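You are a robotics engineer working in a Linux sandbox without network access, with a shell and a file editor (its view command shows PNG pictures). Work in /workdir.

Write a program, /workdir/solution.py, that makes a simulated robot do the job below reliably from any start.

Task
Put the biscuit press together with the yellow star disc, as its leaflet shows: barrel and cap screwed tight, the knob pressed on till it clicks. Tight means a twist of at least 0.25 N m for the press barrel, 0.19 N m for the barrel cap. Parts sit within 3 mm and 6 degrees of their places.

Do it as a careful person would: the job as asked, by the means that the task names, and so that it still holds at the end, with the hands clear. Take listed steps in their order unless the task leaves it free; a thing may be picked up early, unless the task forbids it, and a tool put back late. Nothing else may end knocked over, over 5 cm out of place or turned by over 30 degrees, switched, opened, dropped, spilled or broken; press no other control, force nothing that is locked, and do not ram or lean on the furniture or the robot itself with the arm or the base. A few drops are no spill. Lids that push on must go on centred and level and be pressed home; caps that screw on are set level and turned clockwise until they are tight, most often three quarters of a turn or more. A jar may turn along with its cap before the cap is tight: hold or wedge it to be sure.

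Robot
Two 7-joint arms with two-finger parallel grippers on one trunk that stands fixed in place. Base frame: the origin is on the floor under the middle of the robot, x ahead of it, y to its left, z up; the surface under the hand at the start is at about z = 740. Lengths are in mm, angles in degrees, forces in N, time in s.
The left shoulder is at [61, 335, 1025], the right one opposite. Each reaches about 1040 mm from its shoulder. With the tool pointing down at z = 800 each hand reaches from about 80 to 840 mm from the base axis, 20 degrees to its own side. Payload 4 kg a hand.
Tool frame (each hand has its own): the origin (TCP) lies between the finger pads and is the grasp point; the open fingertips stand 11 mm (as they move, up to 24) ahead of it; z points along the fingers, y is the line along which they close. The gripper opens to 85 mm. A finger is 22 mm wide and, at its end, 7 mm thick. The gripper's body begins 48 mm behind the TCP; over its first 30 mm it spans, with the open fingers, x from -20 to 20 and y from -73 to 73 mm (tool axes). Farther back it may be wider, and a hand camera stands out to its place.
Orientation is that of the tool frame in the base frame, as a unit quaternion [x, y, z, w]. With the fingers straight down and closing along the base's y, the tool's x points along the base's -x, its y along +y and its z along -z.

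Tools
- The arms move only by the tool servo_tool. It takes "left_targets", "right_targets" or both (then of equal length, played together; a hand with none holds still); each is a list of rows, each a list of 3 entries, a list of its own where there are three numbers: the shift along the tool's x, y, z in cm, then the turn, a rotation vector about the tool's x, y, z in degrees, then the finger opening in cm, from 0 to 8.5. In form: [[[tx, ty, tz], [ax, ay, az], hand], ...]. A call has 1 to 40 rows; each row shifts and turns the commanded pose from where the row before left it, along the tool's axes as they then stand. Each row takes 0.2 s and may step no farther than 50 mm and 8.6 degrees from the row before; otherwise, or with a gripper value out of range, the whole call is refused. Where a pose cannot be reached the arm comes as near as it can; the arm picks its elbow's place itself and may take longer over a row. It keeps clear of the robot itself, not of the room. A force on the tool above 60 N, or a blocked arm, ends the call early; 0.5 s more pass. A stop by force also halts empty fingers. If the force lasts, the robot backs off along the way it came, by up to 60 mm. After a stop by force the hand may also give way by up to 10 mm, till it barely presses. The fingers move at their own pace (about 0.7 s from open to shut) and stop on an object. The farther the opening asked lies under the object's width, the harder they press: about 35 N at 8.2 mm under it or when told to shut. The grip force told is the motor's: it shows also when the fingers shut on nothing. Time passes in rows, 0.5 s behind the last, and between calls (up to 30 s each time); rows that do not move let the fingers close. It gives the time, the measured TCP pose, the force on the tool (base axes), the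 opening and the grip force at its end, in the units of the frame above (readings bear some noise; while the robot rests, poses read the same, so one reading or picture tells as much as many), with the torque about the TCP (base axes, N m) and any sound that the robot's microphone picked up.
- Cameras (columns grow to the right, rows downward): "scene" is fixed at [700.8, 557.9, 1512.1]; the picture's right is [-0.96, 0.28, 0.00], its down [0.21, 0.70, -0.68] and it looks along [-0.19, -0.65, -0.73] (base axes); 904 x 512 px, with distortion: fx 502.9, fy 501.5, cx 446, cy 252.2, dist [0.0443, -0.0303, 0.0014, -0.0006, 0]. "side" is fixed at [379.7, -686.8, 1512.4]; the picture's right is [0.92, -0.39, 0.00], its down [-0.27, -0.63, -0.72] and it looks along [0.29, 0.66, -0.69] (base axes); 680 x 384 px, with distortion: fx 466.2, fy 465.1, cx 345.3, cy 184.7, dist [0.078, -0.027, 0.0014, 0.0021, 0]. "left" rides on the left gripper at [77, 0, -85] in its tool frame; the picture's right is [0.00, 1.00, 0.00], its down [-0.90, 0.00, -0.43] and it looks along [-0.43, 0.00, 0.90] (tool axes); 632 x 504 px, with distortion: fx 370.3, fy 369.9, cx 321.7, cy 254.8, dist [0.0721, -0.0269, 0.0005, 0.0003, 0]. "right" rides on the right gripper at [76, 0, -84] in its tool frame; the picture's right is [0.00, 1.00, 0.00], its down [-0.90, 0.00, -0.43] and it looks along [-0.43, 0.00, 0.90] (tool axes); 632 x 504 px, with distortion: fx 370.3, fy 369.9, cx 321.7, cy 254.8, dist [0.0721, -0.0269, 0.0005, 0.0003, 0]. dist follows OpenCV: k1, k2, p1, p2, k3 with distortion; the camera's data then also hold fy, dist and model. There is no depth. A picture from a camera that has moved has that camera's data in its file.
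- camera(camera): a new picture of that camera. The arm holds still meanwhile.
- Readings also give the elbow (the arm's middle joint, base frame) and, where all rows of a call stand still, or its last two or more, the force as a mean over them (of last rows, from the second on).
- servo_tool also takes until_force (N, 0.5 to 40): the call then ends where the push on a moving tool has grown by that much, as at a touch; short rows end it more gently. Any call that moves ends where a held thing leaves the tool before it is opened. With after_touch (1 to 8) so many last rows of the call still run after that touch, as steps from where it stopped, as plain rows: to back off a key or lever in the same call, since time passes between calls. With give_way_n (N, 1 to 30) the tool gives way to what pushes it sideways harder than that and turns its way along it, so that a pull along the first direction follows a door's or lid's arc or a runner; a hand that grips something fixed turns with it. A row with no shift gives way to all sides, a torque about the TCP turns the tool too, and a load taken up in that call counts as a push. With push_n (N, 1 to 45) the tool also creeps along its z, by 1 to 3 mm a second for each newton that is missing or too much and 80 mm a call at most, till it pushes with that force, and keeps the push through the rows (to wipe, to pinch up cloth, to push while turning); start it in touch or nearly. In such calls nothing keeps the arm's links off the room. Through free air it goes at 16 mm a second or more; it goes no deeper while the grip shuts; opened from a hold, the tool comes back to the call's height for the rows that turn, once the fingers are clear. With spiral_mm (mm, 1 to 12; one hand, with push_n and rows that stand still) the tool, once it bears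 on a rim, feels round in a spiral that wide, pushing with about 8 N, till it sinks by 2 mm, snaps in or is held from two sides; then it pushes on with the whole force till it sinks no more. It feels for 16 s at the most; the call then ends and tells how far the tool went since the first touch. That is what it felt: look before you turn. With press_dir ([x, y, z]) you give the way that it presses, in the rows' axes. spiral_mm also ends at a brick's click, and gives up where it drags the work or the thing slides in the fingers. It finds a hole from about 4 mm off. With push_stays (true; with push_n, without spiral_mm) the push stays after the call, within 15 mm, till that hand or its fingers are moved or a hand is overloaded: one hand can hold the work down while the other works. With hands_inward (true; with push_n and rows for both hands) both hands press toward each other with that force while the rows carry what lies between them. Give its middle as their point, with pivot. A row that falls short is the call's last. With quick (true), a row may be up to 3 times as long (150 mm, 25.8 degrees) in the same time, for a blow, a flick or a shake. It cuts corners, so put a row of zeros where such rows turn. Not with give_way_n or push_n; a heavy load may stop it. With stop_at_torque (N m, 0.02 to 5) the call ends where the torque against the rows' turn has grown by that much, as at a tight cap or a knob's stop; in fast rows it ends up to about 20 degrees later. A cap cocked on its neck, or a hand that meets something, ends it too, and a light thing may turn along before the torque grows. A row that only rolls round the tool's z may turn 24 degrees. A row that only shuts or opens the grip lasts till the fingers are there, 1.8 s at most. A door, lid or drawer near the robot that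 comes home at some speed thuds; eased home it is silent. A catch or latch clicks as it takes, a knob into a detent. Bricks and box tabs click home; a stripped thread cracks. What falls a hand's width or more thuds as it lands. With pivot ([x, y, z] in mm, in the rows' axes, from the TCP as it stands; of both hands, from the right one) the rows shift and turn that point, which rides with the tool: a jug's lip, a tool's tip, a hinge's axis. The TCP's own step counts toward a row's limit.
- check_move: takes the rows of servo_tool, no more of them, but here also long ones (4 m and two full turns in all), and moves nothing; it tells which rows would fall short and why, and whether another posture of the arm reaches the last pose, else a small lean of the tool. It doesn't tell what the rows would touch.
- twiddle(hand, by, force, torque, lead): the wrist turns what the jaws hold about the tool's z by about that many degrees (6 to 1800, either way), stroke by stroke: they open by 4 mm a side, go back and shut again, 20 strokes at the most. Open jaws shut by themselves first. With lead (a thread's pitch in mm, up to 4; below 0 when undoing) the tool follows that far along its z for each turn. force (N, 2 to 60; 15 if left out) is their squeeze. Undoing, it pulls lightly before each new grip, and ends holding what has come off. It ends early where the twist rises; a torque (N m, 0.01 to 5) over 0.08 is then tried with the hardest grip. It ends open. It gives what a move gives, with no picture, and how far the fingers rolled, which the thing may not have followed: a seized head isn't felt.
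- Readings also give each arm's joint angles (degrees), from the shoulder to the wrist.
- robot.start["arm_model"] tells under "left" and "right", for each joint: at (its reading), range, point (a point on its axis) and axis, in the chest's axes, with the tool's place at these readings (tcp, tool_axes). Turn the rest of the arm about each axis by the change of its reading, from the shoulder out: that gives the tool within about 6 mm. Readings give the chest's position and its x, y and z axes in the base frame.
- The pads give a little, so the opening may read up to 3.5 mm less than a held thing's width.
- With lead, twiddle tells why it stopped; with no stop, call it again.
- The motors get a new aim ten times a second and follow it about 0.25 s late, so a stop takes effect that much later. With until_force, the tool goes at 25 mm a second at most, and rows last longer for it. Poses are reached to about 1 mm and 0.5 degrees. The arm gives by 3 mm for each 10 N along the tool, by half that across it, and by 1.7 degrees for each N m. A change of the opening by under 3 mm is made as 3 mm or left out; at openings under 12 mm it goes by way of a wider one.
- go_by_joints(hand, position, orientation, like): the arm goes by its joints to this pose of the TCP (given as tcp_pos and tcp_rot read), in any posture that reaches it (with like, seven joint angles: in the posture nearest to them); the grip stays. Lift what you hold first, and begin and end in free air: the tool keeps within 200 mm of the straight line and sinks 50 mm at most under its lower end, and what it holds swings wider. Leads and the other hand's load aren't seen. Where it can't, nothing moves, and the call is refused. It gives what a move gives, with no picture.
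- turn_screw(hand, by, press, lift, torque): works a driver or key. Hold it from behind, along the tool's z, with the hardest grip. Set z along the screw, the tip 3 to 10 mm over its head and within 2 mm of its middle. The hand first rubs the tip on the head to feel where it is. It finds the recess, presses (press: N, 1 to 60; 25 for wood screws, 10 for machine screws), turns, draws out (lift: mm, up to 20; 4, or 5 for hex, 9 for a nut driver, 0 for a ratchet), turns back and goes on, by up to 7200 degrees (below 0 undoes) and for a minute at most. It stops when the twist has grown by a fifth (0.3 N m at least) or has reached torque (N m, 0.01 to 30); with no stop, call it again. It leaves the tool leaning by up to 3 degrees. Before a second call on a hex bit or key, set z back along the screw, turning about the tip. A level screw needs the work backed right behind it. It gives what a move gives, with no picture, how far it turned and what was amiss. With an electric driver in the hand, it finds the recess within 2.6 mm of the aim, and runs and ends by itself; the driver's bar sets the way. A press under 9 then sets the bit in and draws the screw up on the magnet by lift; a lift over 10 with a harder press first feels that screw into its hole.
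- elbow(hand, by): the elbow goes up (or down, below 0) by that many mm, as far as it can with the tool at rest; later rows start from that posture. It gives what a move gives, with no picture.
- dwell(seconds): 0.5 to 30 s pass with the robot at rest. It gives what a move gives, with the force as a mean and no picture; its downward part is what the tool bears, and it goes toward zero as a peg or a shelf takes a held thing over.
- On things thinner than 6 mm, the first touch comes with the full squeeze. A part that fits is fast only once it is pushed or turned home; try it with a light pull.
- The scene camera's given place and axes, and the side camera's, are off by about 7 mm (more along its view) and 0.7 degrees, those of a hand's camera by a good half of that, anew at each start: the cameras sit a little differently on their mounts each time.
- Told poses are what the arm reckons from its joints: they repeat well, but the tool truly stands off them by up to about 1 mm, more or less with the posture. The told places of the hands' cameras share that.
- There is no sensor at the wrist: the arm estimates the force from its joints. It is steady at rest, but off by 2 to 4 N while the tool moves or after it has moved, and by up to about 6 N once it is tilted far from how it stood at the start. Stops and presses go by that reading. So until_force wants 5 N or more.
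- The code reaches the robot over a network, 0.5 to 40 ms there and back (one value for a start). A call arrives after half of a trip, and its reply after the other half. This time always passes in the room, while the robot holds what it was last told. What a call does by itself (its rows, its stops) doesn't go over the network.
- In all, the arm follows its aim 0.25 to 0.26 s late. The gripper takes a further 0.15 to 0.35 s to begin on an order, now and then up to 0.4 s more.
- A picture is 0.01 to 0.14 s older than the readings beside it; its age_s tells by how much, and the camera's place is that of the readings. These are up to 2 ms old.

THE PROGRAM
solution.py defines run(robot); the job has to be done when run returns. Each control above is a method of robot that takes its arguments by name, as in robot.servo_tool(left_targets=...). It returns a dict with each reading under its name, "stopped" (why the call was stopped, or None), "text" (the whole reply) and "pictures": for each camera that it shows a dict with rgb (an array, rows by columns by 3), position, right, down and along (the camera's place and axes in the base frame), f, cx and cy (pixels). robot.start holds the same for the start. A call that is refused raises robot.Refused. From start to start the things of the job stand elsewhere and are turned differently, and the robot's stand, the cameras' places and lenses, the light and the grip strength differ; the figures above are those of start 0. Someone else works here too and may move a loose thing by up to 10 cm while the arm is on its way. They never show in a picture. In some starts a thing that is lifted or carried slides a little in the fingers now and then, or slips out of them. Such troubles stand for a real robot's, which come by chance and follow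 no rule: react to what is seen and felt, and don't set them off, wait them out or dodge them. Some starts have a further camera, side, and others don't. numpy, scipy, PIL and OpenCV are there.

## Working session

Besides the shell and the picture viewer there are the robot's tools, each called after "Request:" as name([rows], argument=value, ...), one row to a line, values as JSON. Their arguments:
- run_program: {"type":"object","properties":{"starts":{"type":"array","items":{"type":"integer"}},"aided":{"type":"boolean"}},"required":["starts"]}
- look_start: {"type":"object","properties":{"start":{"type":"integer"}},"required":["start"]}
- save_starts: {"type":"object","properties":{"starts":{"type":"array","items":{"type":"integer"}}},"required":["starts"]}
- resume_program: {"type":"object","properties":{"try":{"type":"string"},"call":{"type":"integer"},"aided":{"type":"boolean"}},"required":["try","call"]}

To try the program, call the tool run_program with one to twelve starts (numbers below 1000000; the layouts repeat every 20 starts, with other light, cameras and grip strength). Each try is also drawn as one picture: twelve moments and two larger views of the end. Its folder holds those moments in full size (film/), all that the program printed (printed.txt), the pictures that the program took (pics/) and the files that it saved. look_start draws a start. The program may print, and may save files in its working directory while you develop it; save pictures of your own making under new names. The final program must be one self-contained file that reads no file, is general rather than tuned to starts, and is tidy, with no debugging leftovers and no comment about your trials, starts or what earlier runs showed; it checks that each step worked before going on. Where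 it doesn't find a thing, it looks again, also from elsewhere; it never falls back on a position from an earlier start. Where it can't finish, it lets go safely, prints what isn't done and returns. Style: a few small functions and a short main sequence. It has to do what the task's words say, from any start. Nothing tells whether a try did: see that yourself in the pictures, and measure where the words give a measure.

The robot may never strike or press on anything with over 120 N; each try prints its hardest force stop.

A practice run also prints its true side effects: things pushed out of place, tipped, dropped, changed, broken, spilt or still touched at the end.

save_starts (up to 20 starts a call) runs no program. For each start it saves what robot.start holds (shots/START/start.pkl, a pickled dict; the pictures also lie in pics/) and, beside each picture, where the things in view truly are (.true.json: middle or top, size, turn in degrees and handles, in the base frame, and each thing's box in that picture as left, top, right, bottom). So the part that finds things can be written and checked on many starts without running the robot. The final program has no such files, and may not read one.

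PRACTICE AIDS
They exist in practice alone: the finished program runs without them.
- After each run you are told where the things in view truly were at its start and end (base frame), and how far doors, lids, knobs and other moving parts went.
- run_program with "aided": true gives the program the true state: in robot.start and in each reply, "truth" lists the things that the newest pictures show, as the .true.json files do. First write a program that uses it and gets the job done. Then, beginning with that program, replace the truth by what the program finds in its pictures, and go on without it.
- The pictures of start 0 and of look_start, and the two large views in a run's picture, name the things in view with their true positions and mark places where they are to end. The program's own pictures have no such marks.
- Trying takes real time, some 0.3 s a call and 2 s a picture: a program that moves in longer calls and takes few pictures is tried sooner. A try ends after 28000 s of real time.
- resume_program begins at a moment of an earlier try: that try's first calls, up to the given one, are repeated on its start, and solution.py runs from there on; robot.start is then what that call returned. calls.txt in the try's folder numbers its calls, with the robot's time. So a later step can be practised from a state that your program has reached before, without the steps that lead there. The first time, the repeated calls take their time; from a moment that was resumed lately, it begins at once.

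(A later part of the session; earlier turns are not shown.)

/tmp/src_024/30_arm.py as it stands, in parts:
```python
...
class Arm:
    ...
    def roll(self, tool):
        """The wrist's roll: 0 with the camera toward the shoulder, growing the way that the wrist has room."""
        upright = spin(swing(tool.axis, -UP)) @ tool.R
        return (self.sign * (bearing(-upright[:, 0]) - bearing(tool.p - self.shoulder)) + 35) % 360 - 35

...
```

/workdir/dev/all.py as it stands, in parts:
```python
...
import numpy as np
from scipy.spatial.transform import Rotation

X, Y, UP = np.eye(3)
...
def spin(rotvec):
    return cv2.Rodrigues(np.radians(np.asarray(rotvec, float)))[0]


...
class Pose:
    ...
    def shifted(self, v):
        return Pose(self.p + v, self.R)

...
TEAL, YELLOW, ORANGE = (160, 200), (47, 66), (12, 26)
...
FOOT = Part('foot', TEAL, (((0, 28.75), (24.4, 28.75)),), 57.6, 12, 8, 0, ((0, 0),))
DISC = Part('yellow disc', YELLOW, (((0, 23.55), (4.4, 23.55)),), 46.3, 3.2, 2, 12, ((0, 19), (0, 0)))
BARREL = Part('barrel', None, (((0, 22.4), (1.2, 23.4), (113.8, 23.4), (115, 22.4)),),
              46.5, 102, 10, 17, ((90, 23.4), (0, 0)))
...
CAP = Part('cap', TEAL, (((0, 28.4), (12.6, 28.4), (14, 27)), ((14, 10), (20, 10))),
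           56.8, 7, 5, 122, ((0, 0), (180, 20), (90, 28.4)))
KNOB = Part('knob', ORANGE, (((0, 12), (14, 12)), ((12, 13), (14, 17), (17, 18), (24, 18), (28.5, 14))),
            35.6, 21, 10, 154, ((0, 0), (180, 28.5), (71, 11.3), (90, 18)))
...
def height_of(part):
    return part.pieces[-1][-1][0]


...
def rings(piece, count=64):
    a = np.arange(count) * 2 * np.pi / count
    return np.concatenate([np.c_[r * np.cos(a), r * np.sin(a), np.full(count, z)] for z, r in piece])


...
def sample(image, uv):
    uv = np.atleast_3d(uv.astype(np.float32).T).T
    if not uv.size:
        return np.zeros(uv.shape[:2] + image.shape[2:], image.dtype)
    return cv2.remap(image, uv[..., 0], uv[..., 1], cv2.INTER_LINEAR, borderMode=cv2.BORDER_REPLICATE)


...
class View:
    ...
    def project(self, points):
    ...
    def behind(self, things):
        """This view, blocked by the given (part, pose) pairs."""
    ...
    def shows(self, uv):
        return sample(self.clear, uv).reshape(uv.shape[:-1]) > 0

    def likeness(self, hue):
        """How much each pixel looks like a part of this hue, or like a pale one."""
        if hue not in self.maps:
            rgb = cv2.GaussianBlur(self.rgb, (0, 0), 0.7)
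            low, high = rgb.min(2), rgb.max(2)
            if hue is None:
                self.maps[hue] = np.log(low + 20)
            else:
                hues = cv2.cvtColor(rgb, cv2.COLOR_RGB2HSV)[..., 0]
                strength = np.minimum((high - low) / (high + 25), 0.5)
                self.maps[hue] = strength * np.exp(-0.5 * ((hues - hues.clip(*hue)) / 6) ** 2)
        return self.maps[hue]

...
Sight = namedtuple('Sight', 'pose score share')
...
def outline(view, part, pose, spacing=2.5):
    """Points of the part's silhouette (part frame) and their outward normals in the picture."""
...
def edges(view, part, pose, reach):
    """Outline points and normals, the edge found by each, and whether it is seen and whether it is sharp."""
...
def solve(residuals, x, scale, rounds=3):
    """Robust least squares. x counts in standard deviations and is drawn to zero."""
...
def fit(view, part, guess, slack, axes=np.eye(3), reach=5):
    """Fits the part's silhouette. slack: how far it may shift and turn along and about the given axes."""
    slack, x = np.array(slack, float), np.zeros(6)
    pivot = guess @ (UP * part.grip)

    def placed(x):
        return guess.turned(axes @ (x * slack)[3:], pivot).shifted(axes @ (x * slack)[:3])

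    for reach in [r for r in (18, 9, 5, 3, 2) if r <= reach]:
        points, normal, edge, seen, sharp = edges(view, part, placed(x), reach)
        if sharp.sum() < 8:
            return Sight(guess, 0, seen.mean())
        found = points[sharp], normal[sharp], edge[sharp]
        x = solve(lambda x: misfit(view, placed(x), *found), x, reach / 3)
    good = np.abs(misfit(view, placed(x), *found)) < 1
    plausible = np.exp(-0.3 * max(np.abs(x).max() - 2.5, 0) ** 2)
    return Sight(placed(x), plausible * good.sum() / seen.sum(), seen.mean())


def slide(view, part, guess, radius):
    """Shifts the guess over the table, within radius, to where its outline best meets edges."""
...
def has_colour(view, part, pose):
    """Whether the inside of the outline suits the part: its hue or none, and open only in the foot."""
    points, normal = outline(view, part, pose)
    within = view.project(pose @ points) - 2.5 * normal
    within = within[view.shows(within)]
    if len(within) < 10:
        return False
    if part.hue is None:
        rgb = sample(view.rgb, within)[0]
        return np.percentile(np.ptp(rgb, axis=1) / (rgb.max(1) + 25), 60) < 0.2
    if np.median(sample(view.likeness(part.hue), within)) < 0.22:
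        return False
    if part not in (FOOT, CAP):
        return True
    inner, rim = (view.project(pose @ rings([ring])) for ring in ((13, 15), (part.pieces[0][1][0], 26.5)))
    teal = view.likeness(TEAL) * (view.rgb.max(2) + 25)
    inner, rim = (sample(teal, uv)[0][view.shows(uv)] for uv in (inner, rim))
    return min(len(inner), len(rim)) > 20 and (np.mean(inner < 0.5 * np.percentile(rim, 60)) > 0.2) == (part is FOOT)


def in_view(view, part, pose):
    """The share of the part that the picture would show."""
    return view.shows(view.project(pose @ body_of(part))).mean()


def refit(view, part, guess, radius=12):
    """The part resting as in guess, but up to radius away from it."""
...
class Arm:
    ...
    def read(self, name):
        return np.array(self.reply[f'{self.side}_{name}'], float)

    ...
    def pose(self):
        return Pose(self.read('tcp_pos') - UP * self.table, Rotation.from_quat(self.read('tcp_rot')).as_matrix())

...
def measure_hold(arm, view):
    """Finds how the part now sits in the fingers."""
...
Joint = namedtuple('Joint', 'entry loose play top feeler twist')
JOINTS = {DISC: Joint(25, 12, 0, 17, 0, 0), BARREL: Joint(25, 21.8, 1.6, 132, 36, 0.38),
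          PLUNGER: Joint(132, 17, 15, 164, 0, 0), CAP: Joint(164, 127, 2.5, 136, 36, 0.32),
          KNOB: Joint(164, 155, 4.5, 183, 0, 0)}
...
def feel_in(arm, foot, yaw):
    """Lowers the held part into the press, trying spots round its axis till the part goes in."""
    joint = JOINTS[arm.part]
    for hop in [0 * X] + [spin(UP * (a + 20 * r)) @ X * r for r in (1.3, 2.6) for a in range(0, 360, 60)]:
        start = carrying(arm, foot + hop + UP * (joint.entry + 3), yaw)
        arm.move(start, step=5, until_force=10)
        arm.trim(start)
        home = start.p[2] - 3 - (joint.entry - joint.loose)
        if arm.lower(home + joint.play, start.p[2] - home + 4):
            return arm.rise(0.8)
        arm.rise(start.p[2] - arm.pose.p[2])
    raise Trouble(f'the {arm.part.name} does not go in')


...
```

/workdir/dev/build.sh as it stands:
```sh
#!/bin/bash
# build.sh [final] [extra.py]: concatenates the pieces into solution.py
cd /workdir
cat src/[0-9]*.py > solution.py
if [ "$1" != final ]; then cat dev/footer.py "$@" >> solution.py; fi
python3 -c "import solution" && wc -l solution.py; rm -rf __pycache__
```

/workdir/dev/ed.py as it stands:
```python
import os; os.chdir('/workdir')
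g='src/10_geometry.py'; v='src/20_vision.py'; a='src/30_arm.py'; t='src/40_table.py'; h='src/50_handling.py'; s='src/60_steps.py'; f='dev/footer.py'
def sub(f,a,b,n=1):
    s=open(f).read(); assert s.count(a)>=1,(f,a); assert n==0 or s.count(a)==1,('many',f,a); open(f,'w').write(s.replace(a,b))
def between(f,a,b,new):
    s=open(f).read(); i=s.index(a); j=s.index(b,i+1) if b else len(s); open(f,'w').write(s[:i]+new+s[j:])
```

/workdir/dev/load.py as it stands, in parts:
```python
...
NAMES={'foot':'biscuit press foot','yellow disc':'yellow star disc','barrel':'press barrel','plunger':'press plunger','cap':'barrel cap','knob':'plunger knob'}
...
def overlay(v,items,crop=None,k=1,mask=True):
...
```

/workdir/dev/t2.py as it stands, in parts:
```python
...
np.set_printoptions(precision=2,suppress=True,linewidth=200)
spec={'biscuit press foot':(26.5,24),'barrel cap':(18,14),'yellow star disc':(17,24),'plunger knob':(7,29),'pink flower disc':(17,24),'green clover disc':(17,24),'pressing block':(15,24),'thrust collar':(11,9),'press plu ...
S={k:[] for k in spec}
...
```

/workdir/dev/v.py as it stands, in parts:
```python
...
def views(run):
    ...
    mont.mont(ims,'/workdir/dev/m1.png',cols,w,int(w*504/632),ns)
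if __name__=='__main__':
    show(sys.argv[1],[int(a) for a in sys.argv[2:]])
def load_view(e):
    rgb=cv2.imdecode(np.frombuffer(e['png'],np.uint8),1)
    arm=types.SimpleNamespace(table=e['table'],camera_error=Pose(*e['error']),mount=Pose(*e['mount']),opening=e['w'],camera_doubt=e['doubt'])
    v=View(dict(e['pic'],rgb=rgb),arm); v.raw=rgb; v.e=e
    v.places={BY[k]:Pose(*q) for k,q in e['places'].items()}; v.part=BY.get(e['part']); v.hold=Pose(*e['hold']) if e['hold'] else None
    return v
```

View /workdir/dev/m1.png

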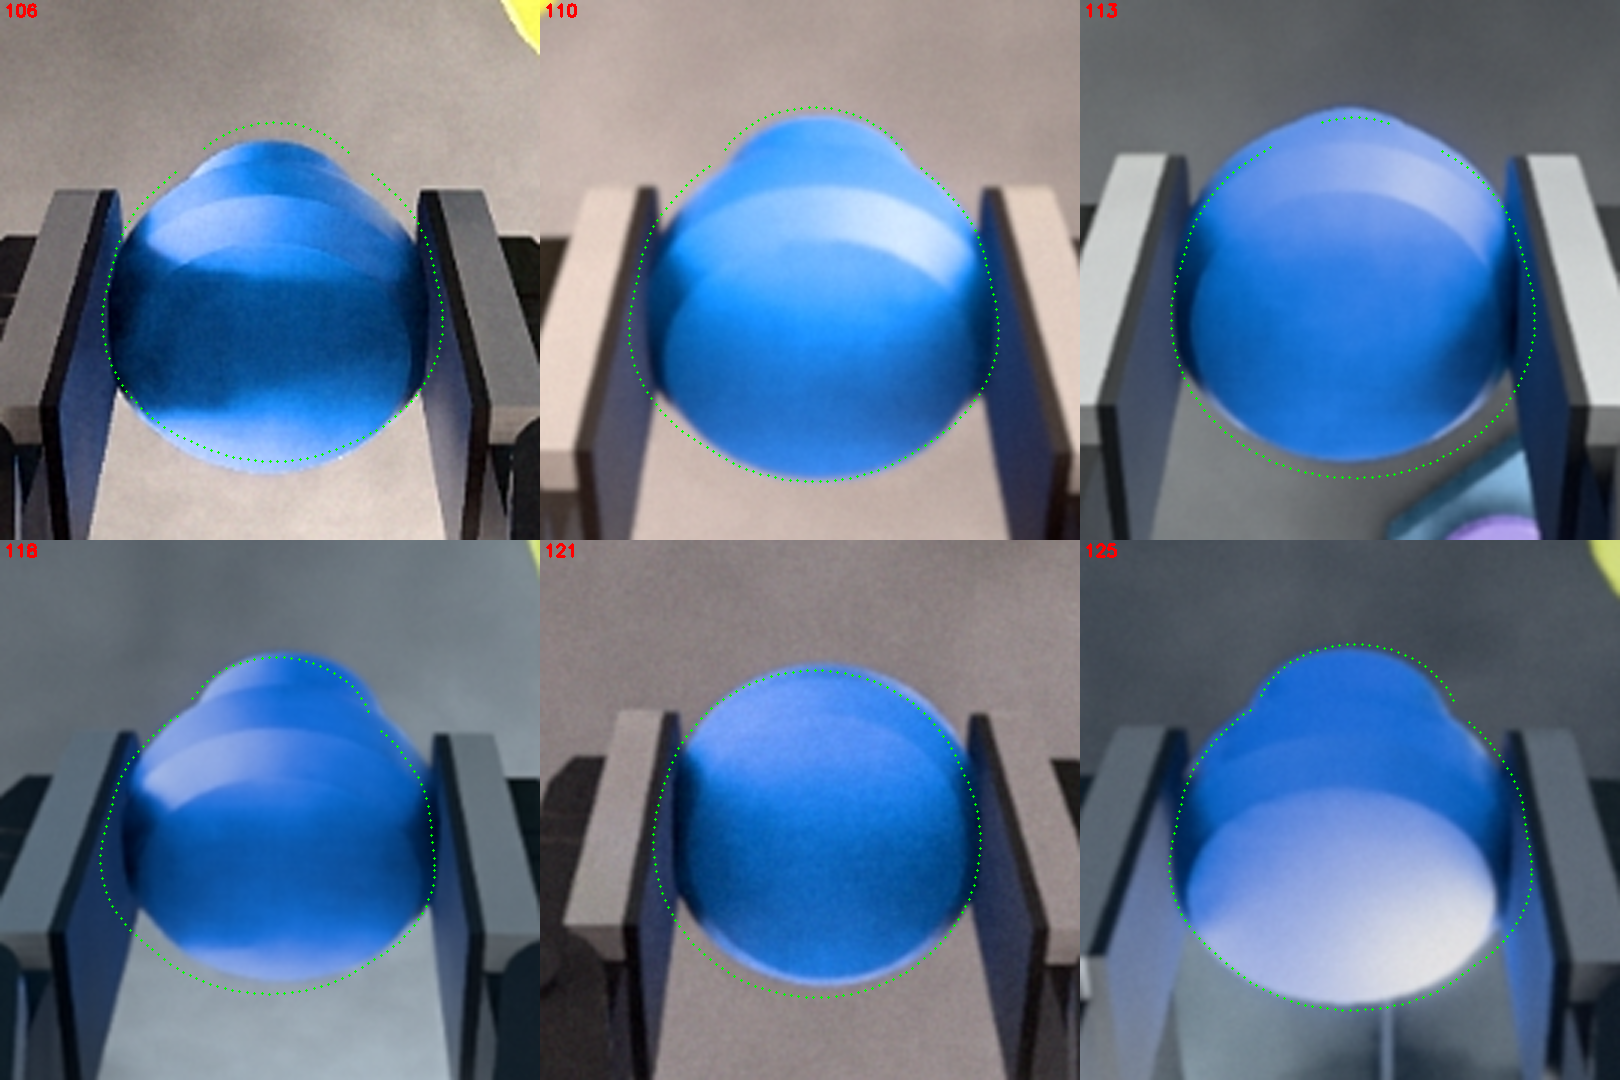

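```bash
cd /workdir/dev && export OMP_NUM_THREADS=1 OPENBLAS_NUM_THREADS=1; cat > t16.py <<'E'
from v import *
from scipy.optimize import least_squares
data=[]
for run in sorted(glob.glob('/workdir/runs/024*')+glob.glob('/workdir/runs/030*')+glob.glob('/workdir/runs/022*')):
    E=pickle.load(open(run+'/views.pkl','rb'))
    for e in E:
        if e['doubt']: continue
        if e['part']=='knob': data.append(dict(e,held=1,run=run[-12:]))
        elif 'knob' in e['places'] and not e['part'] and np.linalg.norm(np.array(e['pic']['position'])-UP*740-e['places']['knob'][0])<185: data.append(dict(e,held=0,run=run[-12:]))
pickle.dump(data,open('/tmp/knob.pkl','wb')); print(len(data),sum(e['held'] for e in data))
E
python3 t16.py; cat > t17.py <<'E'
from v import *
from scipy.optimize import least_squares
data=pickle.load(open('/tmp/knob.pkl','rb'))
V=[]
for e in data:
    v=load_view(e); v.likeness(ORANGE); v.raw=None; v.rgb=v.rgb.astype(np.float32)
    v.pose=v.tool@v.hold if e['held'] else v.places[KNOB]; v.p0=v.pose; V.append(v)
def shape(s): return KNOB._replace(pieces=(((0,s[0]),(14,s[0])),((s[1],s[0]),(s[2],s[3]),(s[4],s[5]),(s[6],s[7]))))
s=np.array([12,11,16,17.8,24,17.8,28.5,14.]); s0=s.copy()
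def sil(v,part,pose,pts):  # signed distance of pixels to the silhouette
    d=[]
    for piece in part.pieces:
        uv=v.project(pose@rings(piece,96)).astype(np.float32); uv=uv[cv2.convexHull(uv,returnPoints=False)[:,0]].astype(float)
        st=np.roll(uv,-1,0)-uv; n=st[:,::-1]*[1,-1]/(np.linalg.norm(st,axis=1)[:,None]+1e-9)
        d.append((pts@n.T-(uv*n).sum(1)).max(1))
    return np.min(d,0)
for it in range(6):
    part=shape(s); H=np.diag(1/np.array([2,3,3,2,3,2,1,3.])**2); g=H@(s-s0); rs=[]
    for v in V:
        held=v.e['held']
        sg=fit(v,part,v.pose,[4,4,0.01,0,0,0],reach=9 if it==0 else 3); v.pose=sg.pose; v.sc=sg.score
        p,n,ed,seen,sharp=edges(v,part,v.pose,3); ed=ed[sharp]
        if len(ed)<20: continue
        r=sil(v,part,v.pose,ed); w=1/(1+(r/0.7)**2)/25
        Js=np.stack([(sil(v,shape(s+d*0.1),v.pose,ed)-r)/0.1 for d in np.eye(8)],1)
        Jp=np.stack([(sil(v,part,v.pose.shifted(d*0.1),ed)-r)/0.1 for d in np.eye(3)],1)
        A=Jp.T*w@Jp+np.diag([0.01,0.01,4]); P=np.diag(w)-(Jp*w[:,None])@np.linalg.solve(A,Jp.T*w)
        H+=Js.T@P@Js; g+=Js.T@P@r
    s=s-np.linalg.solve(H,g); print(s.round(2).tolist(),'score held %.2f rest %.2f'%tuple(np.mean([v.sc for v in V if v.e['held']==k]) for k in (1,0)))
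for name,part in (('old',KNOB),('new',shape(s))):
    M=[]
    for v in V:
        if v.e['held']:
            arm=types.SimpleNamespace(part=part,hold=v.hold,pinch=v.hold@(UP*21)); measure_hold(arm,v); M.append(arm.hold.p-v.hold.p)
    print(name,np.mean(M,0),np.std(M,0))
print(np.array(M).round(1).T)
E
python3 t17.py
```

```text
58 19Traceback (most recent call last):
  File "/workdir/dev/t17.py", line 21, in <module>
    sg=fit(v,part,v.pose,[4,4,0.01,0,0,0],reach=9 if it==0 else 3); v.pose=sg.pose; v.sc=sg.score
  File "/workdir/dev/all.py", line 331, in fit
    points, normal, edge, seen, sharp = edges(view, part, placed(x), reach)
                                        ~~~~~^^^^^^^^^^^^^^^^^^^^^^^^^^^^^^
  File "/workdir/dev/all.py", line 295, in edges
    crest = (fall >= cv2.dilate(fall, np.ones((1, 5)))) & (fall > np.maximum(0.05, 0.25 * fall.max(1, keepdims=True)))
                     ~~~~~~~~~~^^^^^^^^^^^^^^^^^^^^^^^
cv2.error: OpenCV(4.12.0) /io/opencv/modules/imgproc/src/morph.dispatch.cpp:1037: error: (-215:Assertion failed) !src.empty() in function 'dilate'
```

```bash
cd /workdir && PYTHONPATH=dev python3 - <<'E'
from ed import *
sub(v,"(fall >= cv2.dilate(fall, np.ones((1, 5))))","(fall >= maximum_filter1d(fall, 5))")
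sub(v,"            return Sight(guess, 0, seen.mean())","            return Sight(guess, 0, seen.sum() / max(len(seen), 1))")
sub(g,"from scipy.spatial","from scipy.ndimage import maximum_filter1d\nfrom scipy.spatial")
E
cd dev; head -8 load.py; export OMP_NUM_THREADS=1 OPENBLAS_NUM_THREADS=1; sed -i 's/v.p0=v.pose; V.append(v)/v.p0=v.pose\n    if in_view(v,KNOB,v.pose)>0.7: V.append(v)/' t17.py; python3 t17.py
```

```text
import glob,sys,types
sys.path.insert(0,'/workdir/dev')
S=types.ModuleType('S')
exec(compile(''.join(open(f).read() for f in sorted(glob.glob('/workdir/src/[0-9]*.py'))),'/workdir/dev/all.py','exec'),S.__dict__)
open('/workdir/dev/all.py','w').write(''.join(open(f).read() for f in sorted(glob.glob('/workdir/src/[0-9]*.py'))))
globals().update({k:v for k,v in S.__dict__.items() if not k.startswith('__')})
np.set_printoptions(precision=2,suppress=True,linewidth=200)
NAMES={'foot':'biscuit press foot','yellow disc':'yellow star disc','barrel':'press barrel','plunger':'press plunger','cap':'barrel cap','knob':'plunger knob'}
[11.96, 11.0, 16.06, 17.82, 23.42, 17.95, 27.79, 14.48] score held 0.55 rest 0.80
[11.95, 11.0, 16.08, 17.82, 23.13, 18.03, 27.57, 14.63] score held 0.67 rest 0.84
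[11.93, 11.0, 16.09, 17.81, 22.97, 18.07, 27.5, 14.68] score held 0.74 rest 0.84
[11.95, 11.0, 16.02, 17.8, 22.84, 18.1, 27.42, 14.72] score held 0.77 rest 0.83
[11.96, 11.0, 15.99, 17.79, 22.77, 18.11, 27.4, 14.72] score held 0.78 rest 0.84
[11.96, 11.0, 15.97, 17.79, 22.73, 18.12, 27.39, 14.72] score held 0.79 rest 0.83
old [-1.08  0.22  1.67] [0.85 0.65 0.72]
new [-0.52  0.2   0.65] [0.97 0.65 0.55]
[[-0.1 -2.7 -1.9  0.1 -1.5 -1.4 -1.4  1.4 -1.3 -0.1 -0.3  0.6  0.4 -0.4 -0.4  0.4 -0.9 -0.5  0.2]
 [ 0.6 -0.6  0.9 -0.2 -0.5  0.7  0.7 -0.5  0.2  0.4 -0.7  0.7  1.3  0.9  0.5  1.  -0.5 -0.1 -0.9]
 [ 0.7  0.7 -0.1  0.8  1.1  0.9  0.4  0.4  0.7  1.4  0.1  0.9  0.9  0.4  0.7  0.3  1.6  1.1 -0.9]]
```

```bash
cd /workdir && PYTHONPATH=dev python3 - <<'E'
from ed import *
sub(g,"((12, 13), (14, 17), (17, 18), (24, 18), (28.5, 14)))","((11, 12), (16, 17.8), (23, 18), (27.2, 14.8), (28.5, 7)))")
sub(s,"BARREL: Joint(25, 21.8, 1.6, 132, 36, 0.38)","BARREL: Joint(28, 21.8, 1.6, 132, 36, 0.38)")
sub(s,"CAP: Joint(164, 127, 2.5, 136, 36, 0.32)","CAP: Joint(164, 127, 10, 136, 36, 0.32)")
sub(s,'''    """Lowers the held part into the press, trying spots round its axis till the part goes in."""''','''    """Lowers the held part into the press, trying spots round its axis till the part goes in.

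    The barrel gets one try: if its thread has caught, lifting it would take the foot along.
    """''')
sub(s,"start.p[2] - home + 4):","start.p[2] - home + 5) or arm.part is BARREL:")
E
grep -h "camera_error_from" runs/030*/log.txt | sed 's/.*res//' | tr '\n' ' '; echo; grep -B22 "do not agree" runs/030_start108/log.txt runs/030_start125/log.txt -h | grep "= " | sed 's/  */ /g' | cut -c1-170; grep -h -B6 -A9 "LOST" runs/030_start108/log.txt | sed -e 's/  */ /g' -e 's/ F \[.*//' | cut -c1-200
```

```text
 48.52  0.65  0.51  0.55  0.73  0.56  0.60  0.48  0.68  0.50  0.71  0.58  0.48  0.59  0.60  0.54  0.46  0.49  0.57  29.17  0.65  0.69 
 88.1 c44 = see foot [440.2 59.8 0. ] score 1.00 share 1.00 err [0.2 0.8 0.2] true [440.0, 59.0, 752.0] tilt 0 yaw 5.0
 89.6 c46 = see foot [435. 6.1 -0. ] score 0.97 share 0.97 err [ 2. 10.1 -0.8] true [433.0, -4.0, 753.0] tilt 1 yaw 7.0
 93.7 c48 = see foot [426.8 -34.4 -0. ] score 1.00 share 1.00 err [-2.2 -1.4 0.2] true [429.0, -33.0, 752.0] tilt 0 yaw 12.0
 98.7 c51 = see foot [429.1 -33.5 -0. ] score 1.00 share 1.00 err [ 0.1 -0.5 0.2] true [429.0, -33.0, 752.0] tilt 0 yaw 12.0
 100.2 c53 = see foot [429.9 -31.9 -0. ] score 1.00 share 1.00 err [0.9 1.1 0.2] true [429.0, -33.0, 752.0] tilt 0 yaw 12.0
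 100.2 c53 = camera_error_from [-14. -3.5 3.8] [0.16, -0.19, 0.22] foot [430.7 -18.1 0. ] res 48.52
 86.3 c41 = see foot [599.8 64. -0. ] score 1.00 share 1.00 err [-0.2 3. 0.2] true [600.0, 61.0, 752.0] tilt 0 yaw -78.0
 87.8 c43 = see foot [587.2 -0.6 0. ] score 0.98 share 1.00 err [ 3.2 21.4 -0.8] true [584.0, -22.0, 753.0] tilt 1 yaw -76.0
 91.9 c45 = see foot [583.4 -23. 0. ] score 0.96 share 1.00 err [-0.6 -1. 0.2] true [584.0, -22.0, 752.0] tilt 0 yaw -76.0
 95.2 c47 = see foot [587. -24.2 0. ] score 0.96 share 1.00 err [ 3. -2.2 0.2] true [584.0, -22.0, 752.0] tilt 0 yaw -76.0
 96.7 c49 = see foot [586.2 -24.2 0. ] score 0.98 share 1.00 err [ 2.2 -2.2 0.2] true [584.0, -22.0, 752.0] tilt 0 yaw -76.0
 96.7 c49 = camera_error_from [-9.9 -5. -2.4] [0.07, -0.17, 0.5] foot [587.5 -12.5 0. ] res 29.17
 219.9 c144 . L servo 1 [735.7 75.3 31.4] yaw 89 lean 42.5 w 47.1
 221.1 c145 . L servo 3 [734.9 75.2 56. ] yaw 89 lean 42.4 w 47.1
 226.8 c147 . L servo 25 [307.8 -18.1 159.5] yaw 60 lean 47.7 w 47.1
 226.8 c148 view 32 left
 226.8 c148 > measure_hold 
 226.8 c148 = measure_hold barrel moved [0. 0.8 0.4] (underside [-0.3 2.6 0.7]) turned [-0.7 -0.2 0.7] scores 0.63 0.47 0.32 0.39 0.35 0.37 0.29 0.40 0.13 0.22 0.18 0.31 0.13 0.16 err [1.2 1.9 0.8] tr
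 226.8 c148 = lose LOST foot [401.4 17. 0. ]
 226.8 c148 TROUBLE in see the foot is not seen where it was
 226.8 c148 > withdraw 
 229.0 c149 . L servo 5 [308. -18. 224.3] yaw 60 lean 47.8 w 47.1
 229.0 c149 > survey 
 234.5 c150 . L servo 24 [439.7 500. 273.7] yaw 120 lean 0.3 w 47.1
 235.7 c151 . L elbow 0 {'by': 300} [439.8 500.2 274. ] yaw 120 lean 0.3 w 47.1
 239.5 c153 . R servo 16 [409.3 48.5 298.2] yaw -100 lean 0.4 w 85.1
 239.5 c154 view 33 right
 242.6 c156 . R servo 11 [ 637.5 -210. 299.5] yaw -100 lean 0.4 w 85.1
--
 482.2 c284 > fit_part plunger
 482.2 c284 > place_foot 
 482.2 c284 > insert plunger
 482.2 c284 > pick plunger
 484.8 c286 . R servo 8 [647.9 -14.1 201.2] yaw -120 lean 0.3 w 35.9
 484.8 c287 view 48 right
 484.8 c287 = lose LOST knob [723.5 -78.4 0. ]
 484.8 c287 TROUBLE in see the knob is no longer where it was
 484.8 c287 > withdraw 
 486.8 c288 . R servo 1 [647.7 -14. 201.4] yaw -120 lean 0.3 w 50.0
 487.5 c289 . R servo 1 [647.7 -14. 201.3] yaw -120 lean 0.3 w 50.0
 489.0 c290 . R servo 5 [643.8 -15.3 265.5] yaw -120 lean 0.3 w 50.0
 489.0 c290 > survey 
 490.7 c292 . R servo 5 [ 687.9 -109.8 298.5] yaw -140 lean 15.1 w 84.7
 490.7 c293 view 49 right
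 494.9 c295 . R servo 12 [ 614.9 -212.7 300.1] yaw -60 lean 0.1 w 84.7
```

```bash
cd /workdir/dev && export OMP_NUM_THREADS=1 OPENBLAS_NUM_THREADS=1; python3 - <<'E'
s=open('v.py').read()
i=s.index("if __name__"); j=s.index("def load_view")
open('v.py','w').write(s[:i]+s[j:]+s[i:j])
E
python3 v.py 030_start108 32 48 49
```

```text
(no output)
```

View /workdir/dev/m1.png

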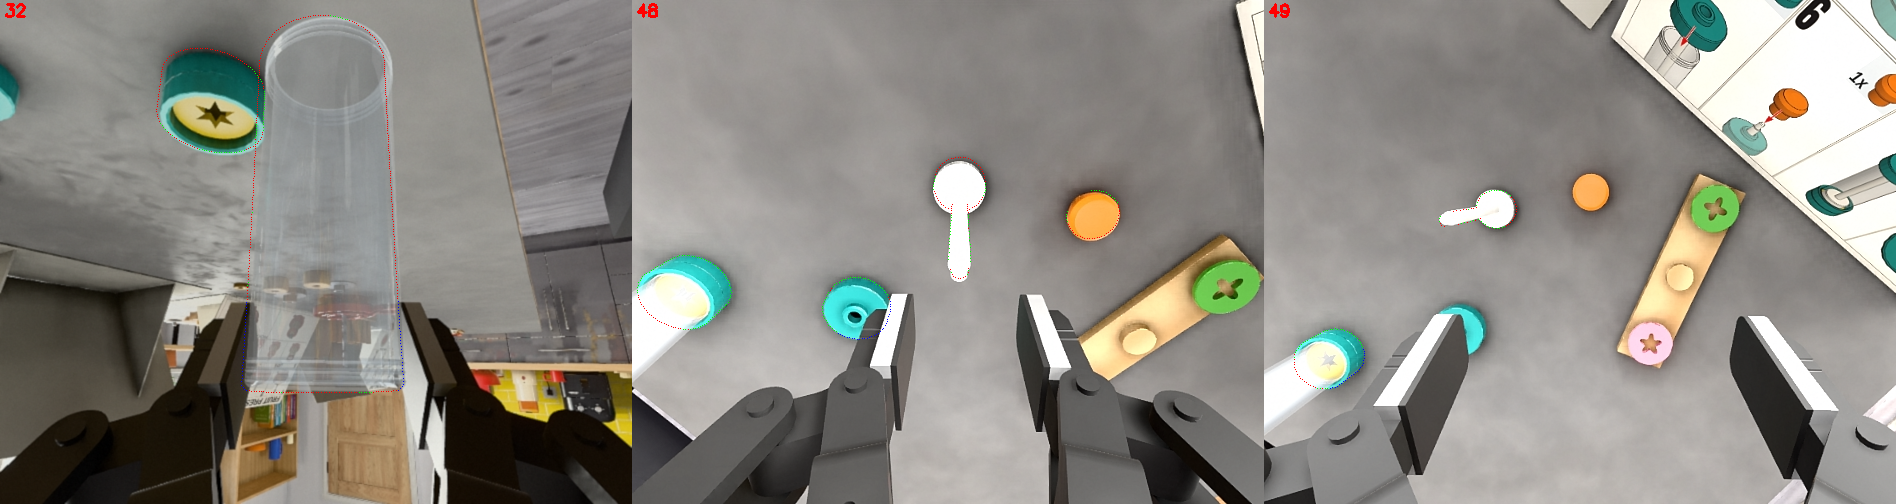

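```bash
cd /workdir/dev && export OMP_NUM_THREADS=1 OPENBLAS_NUM_THREADS=1; cat > t18.py <<'E'
from v import *
import collections
rows=[]
for run in sorted(glob.glob('/workdir/runs/02[024]*')+glob.glob('/workdir/runs/030*')):
    try: E=pickle.load(open(run+'/views.pkl','rb'))
    except Exception: continue
    for e in E[2:70]:
        v=None
        for part in (FOOT,DISC,CAP,KNOB):
            t=[t for t in e['truth'] if t['name']==NAMES[part.name]]
            if not t or e['part']==part.name or part.name in e['fitted'] or t[0]['tilt']>2 or t[0]['centre'][2]>765: continue
            t=t[0]; pose=Pose(np.array(t['centre'])-UP*740-UP*height_of(part)/2)
            if v is None: v=load_view(e)
            w=v.behind([(v.part,v.tool@v.hold)] if v.part else [])
            if in_view(w,part,pose)<0.75 or np.linalg.norm(pose.p-v.camera.p)>450: continue
            sg=fit(w,part,slide(w,part,pose,10)[1],[10,10,v.doubt+.8,0,0,0]); pose=sg.pose
            pts,n=outline(w,part,pose); wi=w.project(pose@pts)-2.5*n; wi=wi[w.shows(wi)]
            if len(wi)<10: continue
            rgb=sample(w.rgb,wi); hsv=cv2.cvtColor(rgb,cv2.COLOR_RGB2HSV)[0]
            op=-1
            if part in (FOOT,CAP):
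                inner, rim = (w.project(pose @ rings([ring])) for ring in ((13, 15), (part.pieces[0][1][0], 26.5)))
                teal = w.likeness(TEAL) * (w.rgb.max(2) + 25)
                inner, rim = (sample(teal, uv)[0][w.shows(uv)] for uv in (inner, rim))
                if min(len(inner),len(rim))>20: op=np.mean(inner < 0.5 * np.percentile(rim, 60))
            rows.append((part.name,run[-12:],e['n'],sg.score,np.median(hsv[:,0]),np.median(hsv[:,1]),np.median(hsv[:,2]),np.median(sample(w.likeness(part.hue),wi)),op,len(e['fitted'])))
pickle.dump(rows,open('/tmp/rows.pkl','wb'))
for p in ('foot','yellow disc','cap','knob'):
    R=[r for r in rows if r[0]==p and r[9]<2]; A=np.array([r[3:] for r in R]); print(p,len(A))
    for i,k in enumerate('score hue sat val like open'.split()): print('   ',k,np.percentile(A[:,i],[0,1,5,50,95,99,100]))
    print('   low like',[(r[1][-3:],r[2],round(r[3],2),round(r[4]),round(r[5],2),round(r[6])) for r in R if r[7]<0.25][:14])
    if p in('foot','cap'): print('   open',[(r[1][-7:],r[2],round(r[3],2),round(r[8],2)) for r in R if (r[8]<0.25 if p=='foot' else r[8]>0.15) and r[8]>=0][:14])
E
python3 t18.py 2>&1 | sed 's/np.float[0-9]*//g'
```

```text
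foot 624
    score [0.07 0.31 0.39 1.   1.   1.   1.  ]
    hue [174.16 177.11 178.49 179.62 181.16 182.45 184.96]
    sat [0.32 0.47 0.54 0.66 0.74 0.79 0.85]
    val [ 74.65  94.76 111.9  175.23 240.31 254.65 264.3 ]
    like [0.27 0.4  0.45 0.5  0.5  0.5  0.5 ]
    open [0.36 0.59 0.67 1.   1.   1.   1.  ]
   low like []
   open []
yellow disc 116
    score [0.56 0.85 0.88 0.98 1.   1.   1.  ]
    hue [47.69 47.92 48.17 50.44 62.53 64.01 67.96]
    sat [0.35 0.36 0.44 0.63 0.85 0.87 0.89]
    val [128.64 155.88 177.36 230.05 256.61 269.63 270.11]
    like [0.31 0.32 0.4  0.5  0.5  0.5  0.5 ]
    open [-1. -1. -1. -1. -1. -1. -1.]
   low like []
cap 151
    score [0.53 0.57 0.78 1.   1.   1.   1.  ]
    hue [158.74 159.17 177.5  179.63 181.97 185.53 196.03]
    sat [0.17 0.18 0.28 0.67 0.8  0.85 0.91]
    val [ 62.55  63.55  95.88 173.62 221.81 237.29 241.43]
    like [0.14 0.16 0.24 0.5  0.5  0.5  0.5 ]
    open [0.   0.   0.   0.   0.14 0.51 0.61]
   low like [('106', 8, (0.59), 159, (0.18), 221), ('106', 12, (0.6), 162, (0.24), 221), ('106', 16, (0.57), 159, (0.2), 232), ('106', 20, (0.62), 160, (0.18), 219), ('106', 24, (0.58), 160, (0.2), 214), ('109', 30, (0.87), 183, (0.26), 218), ('109', 31, (0.88), 182, (0.2), 131), ('115', 26, (1.0), 196, (0.17), 138)]
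   open [('tart106', 8, (0.59), (0.38)), ('tart106', 12, (0.6), (0.56)), ('tart106', 16, (0.57), (0.61)), ('tart106', 20, (0.62), (0.39)), ('tart106', 24, (0.58), (0.41)), ('tart109', 17, (0.97), (0.17)), ('tart106', 8, (0.69), (0.36)), ('tart106', 12, (0.63), (0.45))]
knob 171
    score [0.   0.21 0.46 0.93 1.   1.   1.  ]
    hue [18.27 18.36 20.57 26.89 33.16 35.91 36.33]
    sat [0.25 0.37 0.43 0.72 0.87 0.89 0.9 ]
    val [122.23 140.12 154.   222.91 250.73 256.51 264.55]
    like [0.11 0.12 0.23 0.45 0.5  0.5  0.5 ]
    open [-1. -1. -1. -1. -1. -1. -1.]
   low like [('108', 21, (0.55), 36, (0.61), 248), ('108', 22, (0.46), 33, (0.61), 246), ('108', 30, (0.41), 34, (0.68), 246), ('108', 34, (0.5), 36, (0.62), 248), ('108', 36, (0.46), 33, (0.66), 247), ('108', 43, (0.51), 36, (0.64), 248), ('108', 45, 0, 33, (0.6), 246), ('108', 46, (0.62), 35, (0.55), 248), ('108', 49, (0.51), 36, (0.62), 248), ('123', 26, (0.71), 18, (0.25), 178)]
```

```bash
cd /workdir/dev && export OMP_NUM_THREADS=1 OPENBLAS_NUM_THREADS=1; cat > t19.py <<'E'
from v import *
rows=[]
NM={'plunger knob':(14,8),'yellow star disc':(2,19),'pressing block':(12,15),'disc rest':(1,22),'thrust collar':(4,12),'pressing plate':(10,25),'barrel cap':(4,20)}
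for run in sorted(glob.glob('/workdir/runs/02[024]*')+glob.glob('/workdir/runs/030*')):
    try: E=pickle.load(open(run+'/views.pkl','rb'))
    except Exception: continue
    for e in E[2:40]:
        v=load_view(e)
        if v.part: continue
        for t in e['truth']:
            if t['name'] in NM and t['centre'][2]<765:
                dz,r=NM[t['name']]; c=np.array(t['centre'])-UP*740
                uv=v.project(c+rings([(dz,r)],24)); 
                if v.shows(uv).mean()<1 or np.linalg.norm(c-v.camera.p)>550: continue
                hsv=cv2.cvtColor(sample(v.rgb,uv),cv2.COLOR_RGB2HSV)[0]; rows.append((t['name'],*np.median(hsv,0)))
                if len(rows)<400 and not any(x[0]==t['name'] for x in rows[:-1]): print(t['name'],t['size'])
pickle.dump(rows,open('/tmp/rows2.pkl','wb'))
im=np.full((900,1500,3),255,np.uint8)
col={'plunger knob':(0,100,255),'yellow star disc':(0,200,200),'pressing block':(30,60,100),'disc rest':(0,0,0),'thrust collar':(200,0,200),'pressing plate':(255,0,0)}
for n,h,s,val in rows:
    if n in col and h<75:
        cv2.circle(im,(int(h*10),int((275-val)*4.5)),3,col[n],-1); cv2.circle(im,(750+int(h*10),int((1-s)*900)),3,col[n],-1)
for h in range(0,75,10):
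    for o in (0,750): cv2.line(im,(o+h*10,0),(o+h*10,900),(200,200,200)); cv2.putText(im,str(h),(o+h*10,890),0,0.5,(0,0,0))
for val in (100,150,200,250): cv2.putText(im,str(val),(5,int((275-val)*4.5)),0,0.5,(0,0,0))
cv2.imwrite('m1.png',im)
E
python3 t19.py
```

```text
yellow star disc [47.0, 47.0, 5.0]
disc rest [210.0, 52.0, 19.0]
barrel cap [57.0, 57.0, 20.0]
plunger knob [36.0, 36.0, 29.0]
pressing block [48.0, 48.0, 24.0]
thrust collar [30.0, 30.0, 9.0]
```

View /workdir/dev/m1.png

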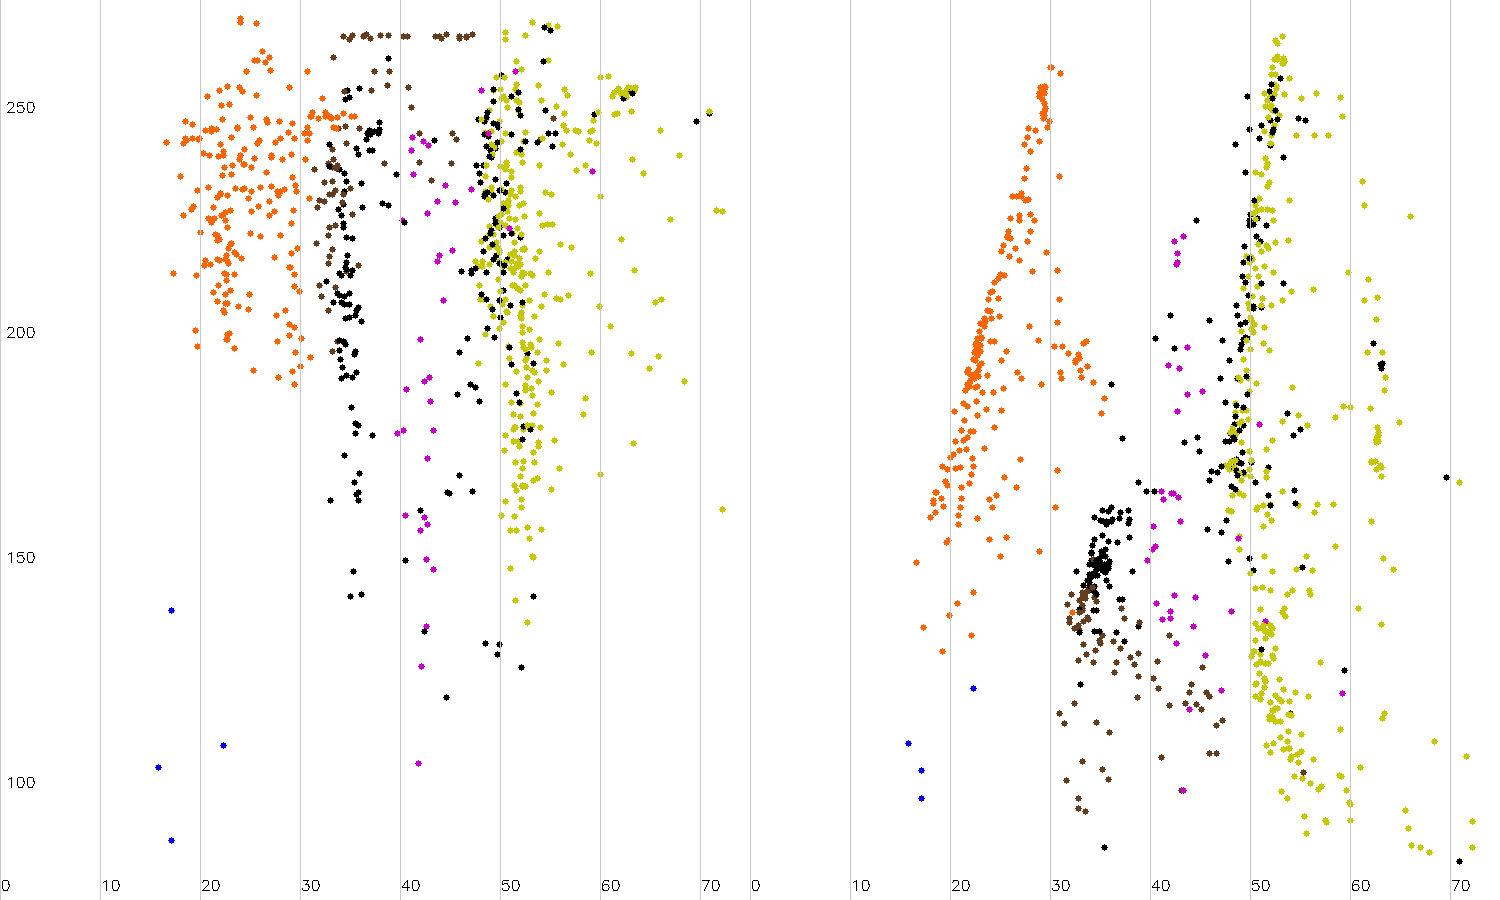

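```bash
cd /workdir && PYTHONPATH=dev python3 - <<'E'
from ed import *
sub(v,'''                strength = np.minimum((high - low) / (high + 25), 0.5)
                self.maps[hue] = strength * np.exp(-0.5 * ((hues - hues.clip(*hue)) / 6) ** 2)
''','''                strength = (high - low) / (high + 25)
                off = hues - hues.clip(hue[0], hue[1] + 50 * (strength - 0.45).clip(0, 0.15))
                self.maps[hue] = np.minimum(strength, 0.5) * np.exp(-0.5 * (off / 6) ** 2)
''')
sub(v,'''"""How much each pixel looks like a part of this hue, or like a pale one."""''','''"""How much each pixel looks like a part of this hue (strong colours drift in bright light), or like a pale one."""''')
sub(v,"within)) < 0.22:","within)) < (0.28 if part is DISC else 0.22):")
E
cd dev; export OMP_NUM_THREADS=1 OPENBLAS_NUM_THREADS=1; cat > t20.py <<'E'
from v import *
E=pickle.load(open('/workdir/runs/030_start108/views.pkl','rb'))
v=load_view(E[32]); w=v.behind([(BARREL,v.tool@v.hold)]); pose=v.places[FOOT]
print(pose.p,[t['centre'] for t in v.e['truth'] if 'foot' in t['name']],in_view(w,FOOT,pose))
for r in (8,15):
    n=slide(w,FOOT,pose,r)[1]; sg=fit(w,FOOT,n,[10,10,.8,0,0,0]); print(n.p,sg.pose.p,sg.score,sg.share,has_colour(w,FOOT,sg.pose),refit(w,FOOT,pose,r).score)
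cv2.imwrite('m1.png',np.hstack([overlay(w,[(FOOT,sg.pose)],crop=25,k=4)]))
for n in (48,49):
    v=load_view(E[n]); print(refit(v,KNOB,Pose([723,-79,0])).score)
E
python3 t20.py
```

```text
[401.44  17.02   0.  ] [[401.0, 18.0, 752.0]] 0.85
[401.67  18.6   -0.  ] [403.93  21.02  -2.71] 0.509455872934509 0.7555555555555555 True 0.5240885216888581
[401.69  18.75  -0.  ] [403.89  20.98  -2.65] 0.5141955293288869 0.7555555555555555 True 0.5294505630106088
0.7450980392156863
0.6956521739130435
```

View /workdir/dev/m1.png

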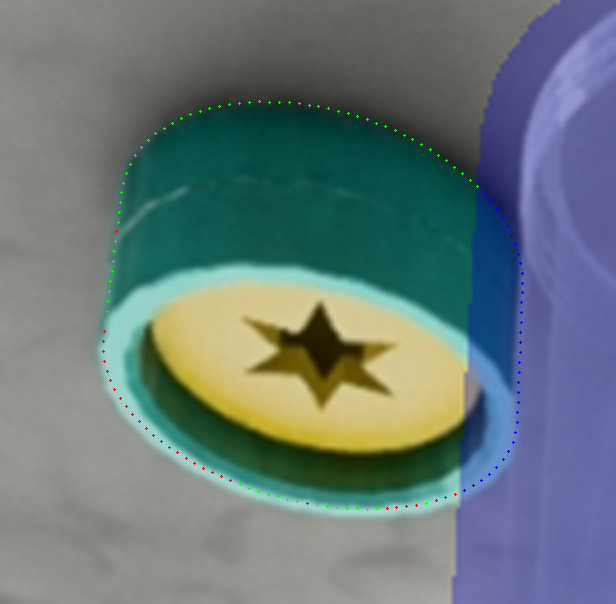

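```bash
cd /workdir && cat > dev/exp.py <<'E'
import random as _rnd
_done=set()
def _offset(f):
    def g(arm,foot,yaw):
        if arm.part in (DISC,BARREL) and arm.part not in _done:
            _done.add(arm.part); r=_rnd.Random(int(foot[0]*100))
            d=spin(UP*r.uniform(0,360))@X*r.choice((2,3,4,6)); foot=foot+d; print('offset',arm.part.name,d.round(1))
        return f(arm,foot,yaw)
    return g
feel_in=_offset(feel_in); hold_in_mouth=_offset(hold_in_mouth)
_fit=fit_part
def fit_part(table,part):
    if part in (DISC,BARREL): _fit(table,part)
E
dev/build.sh dev/exp.py
```

```text
1443 solution.py
```

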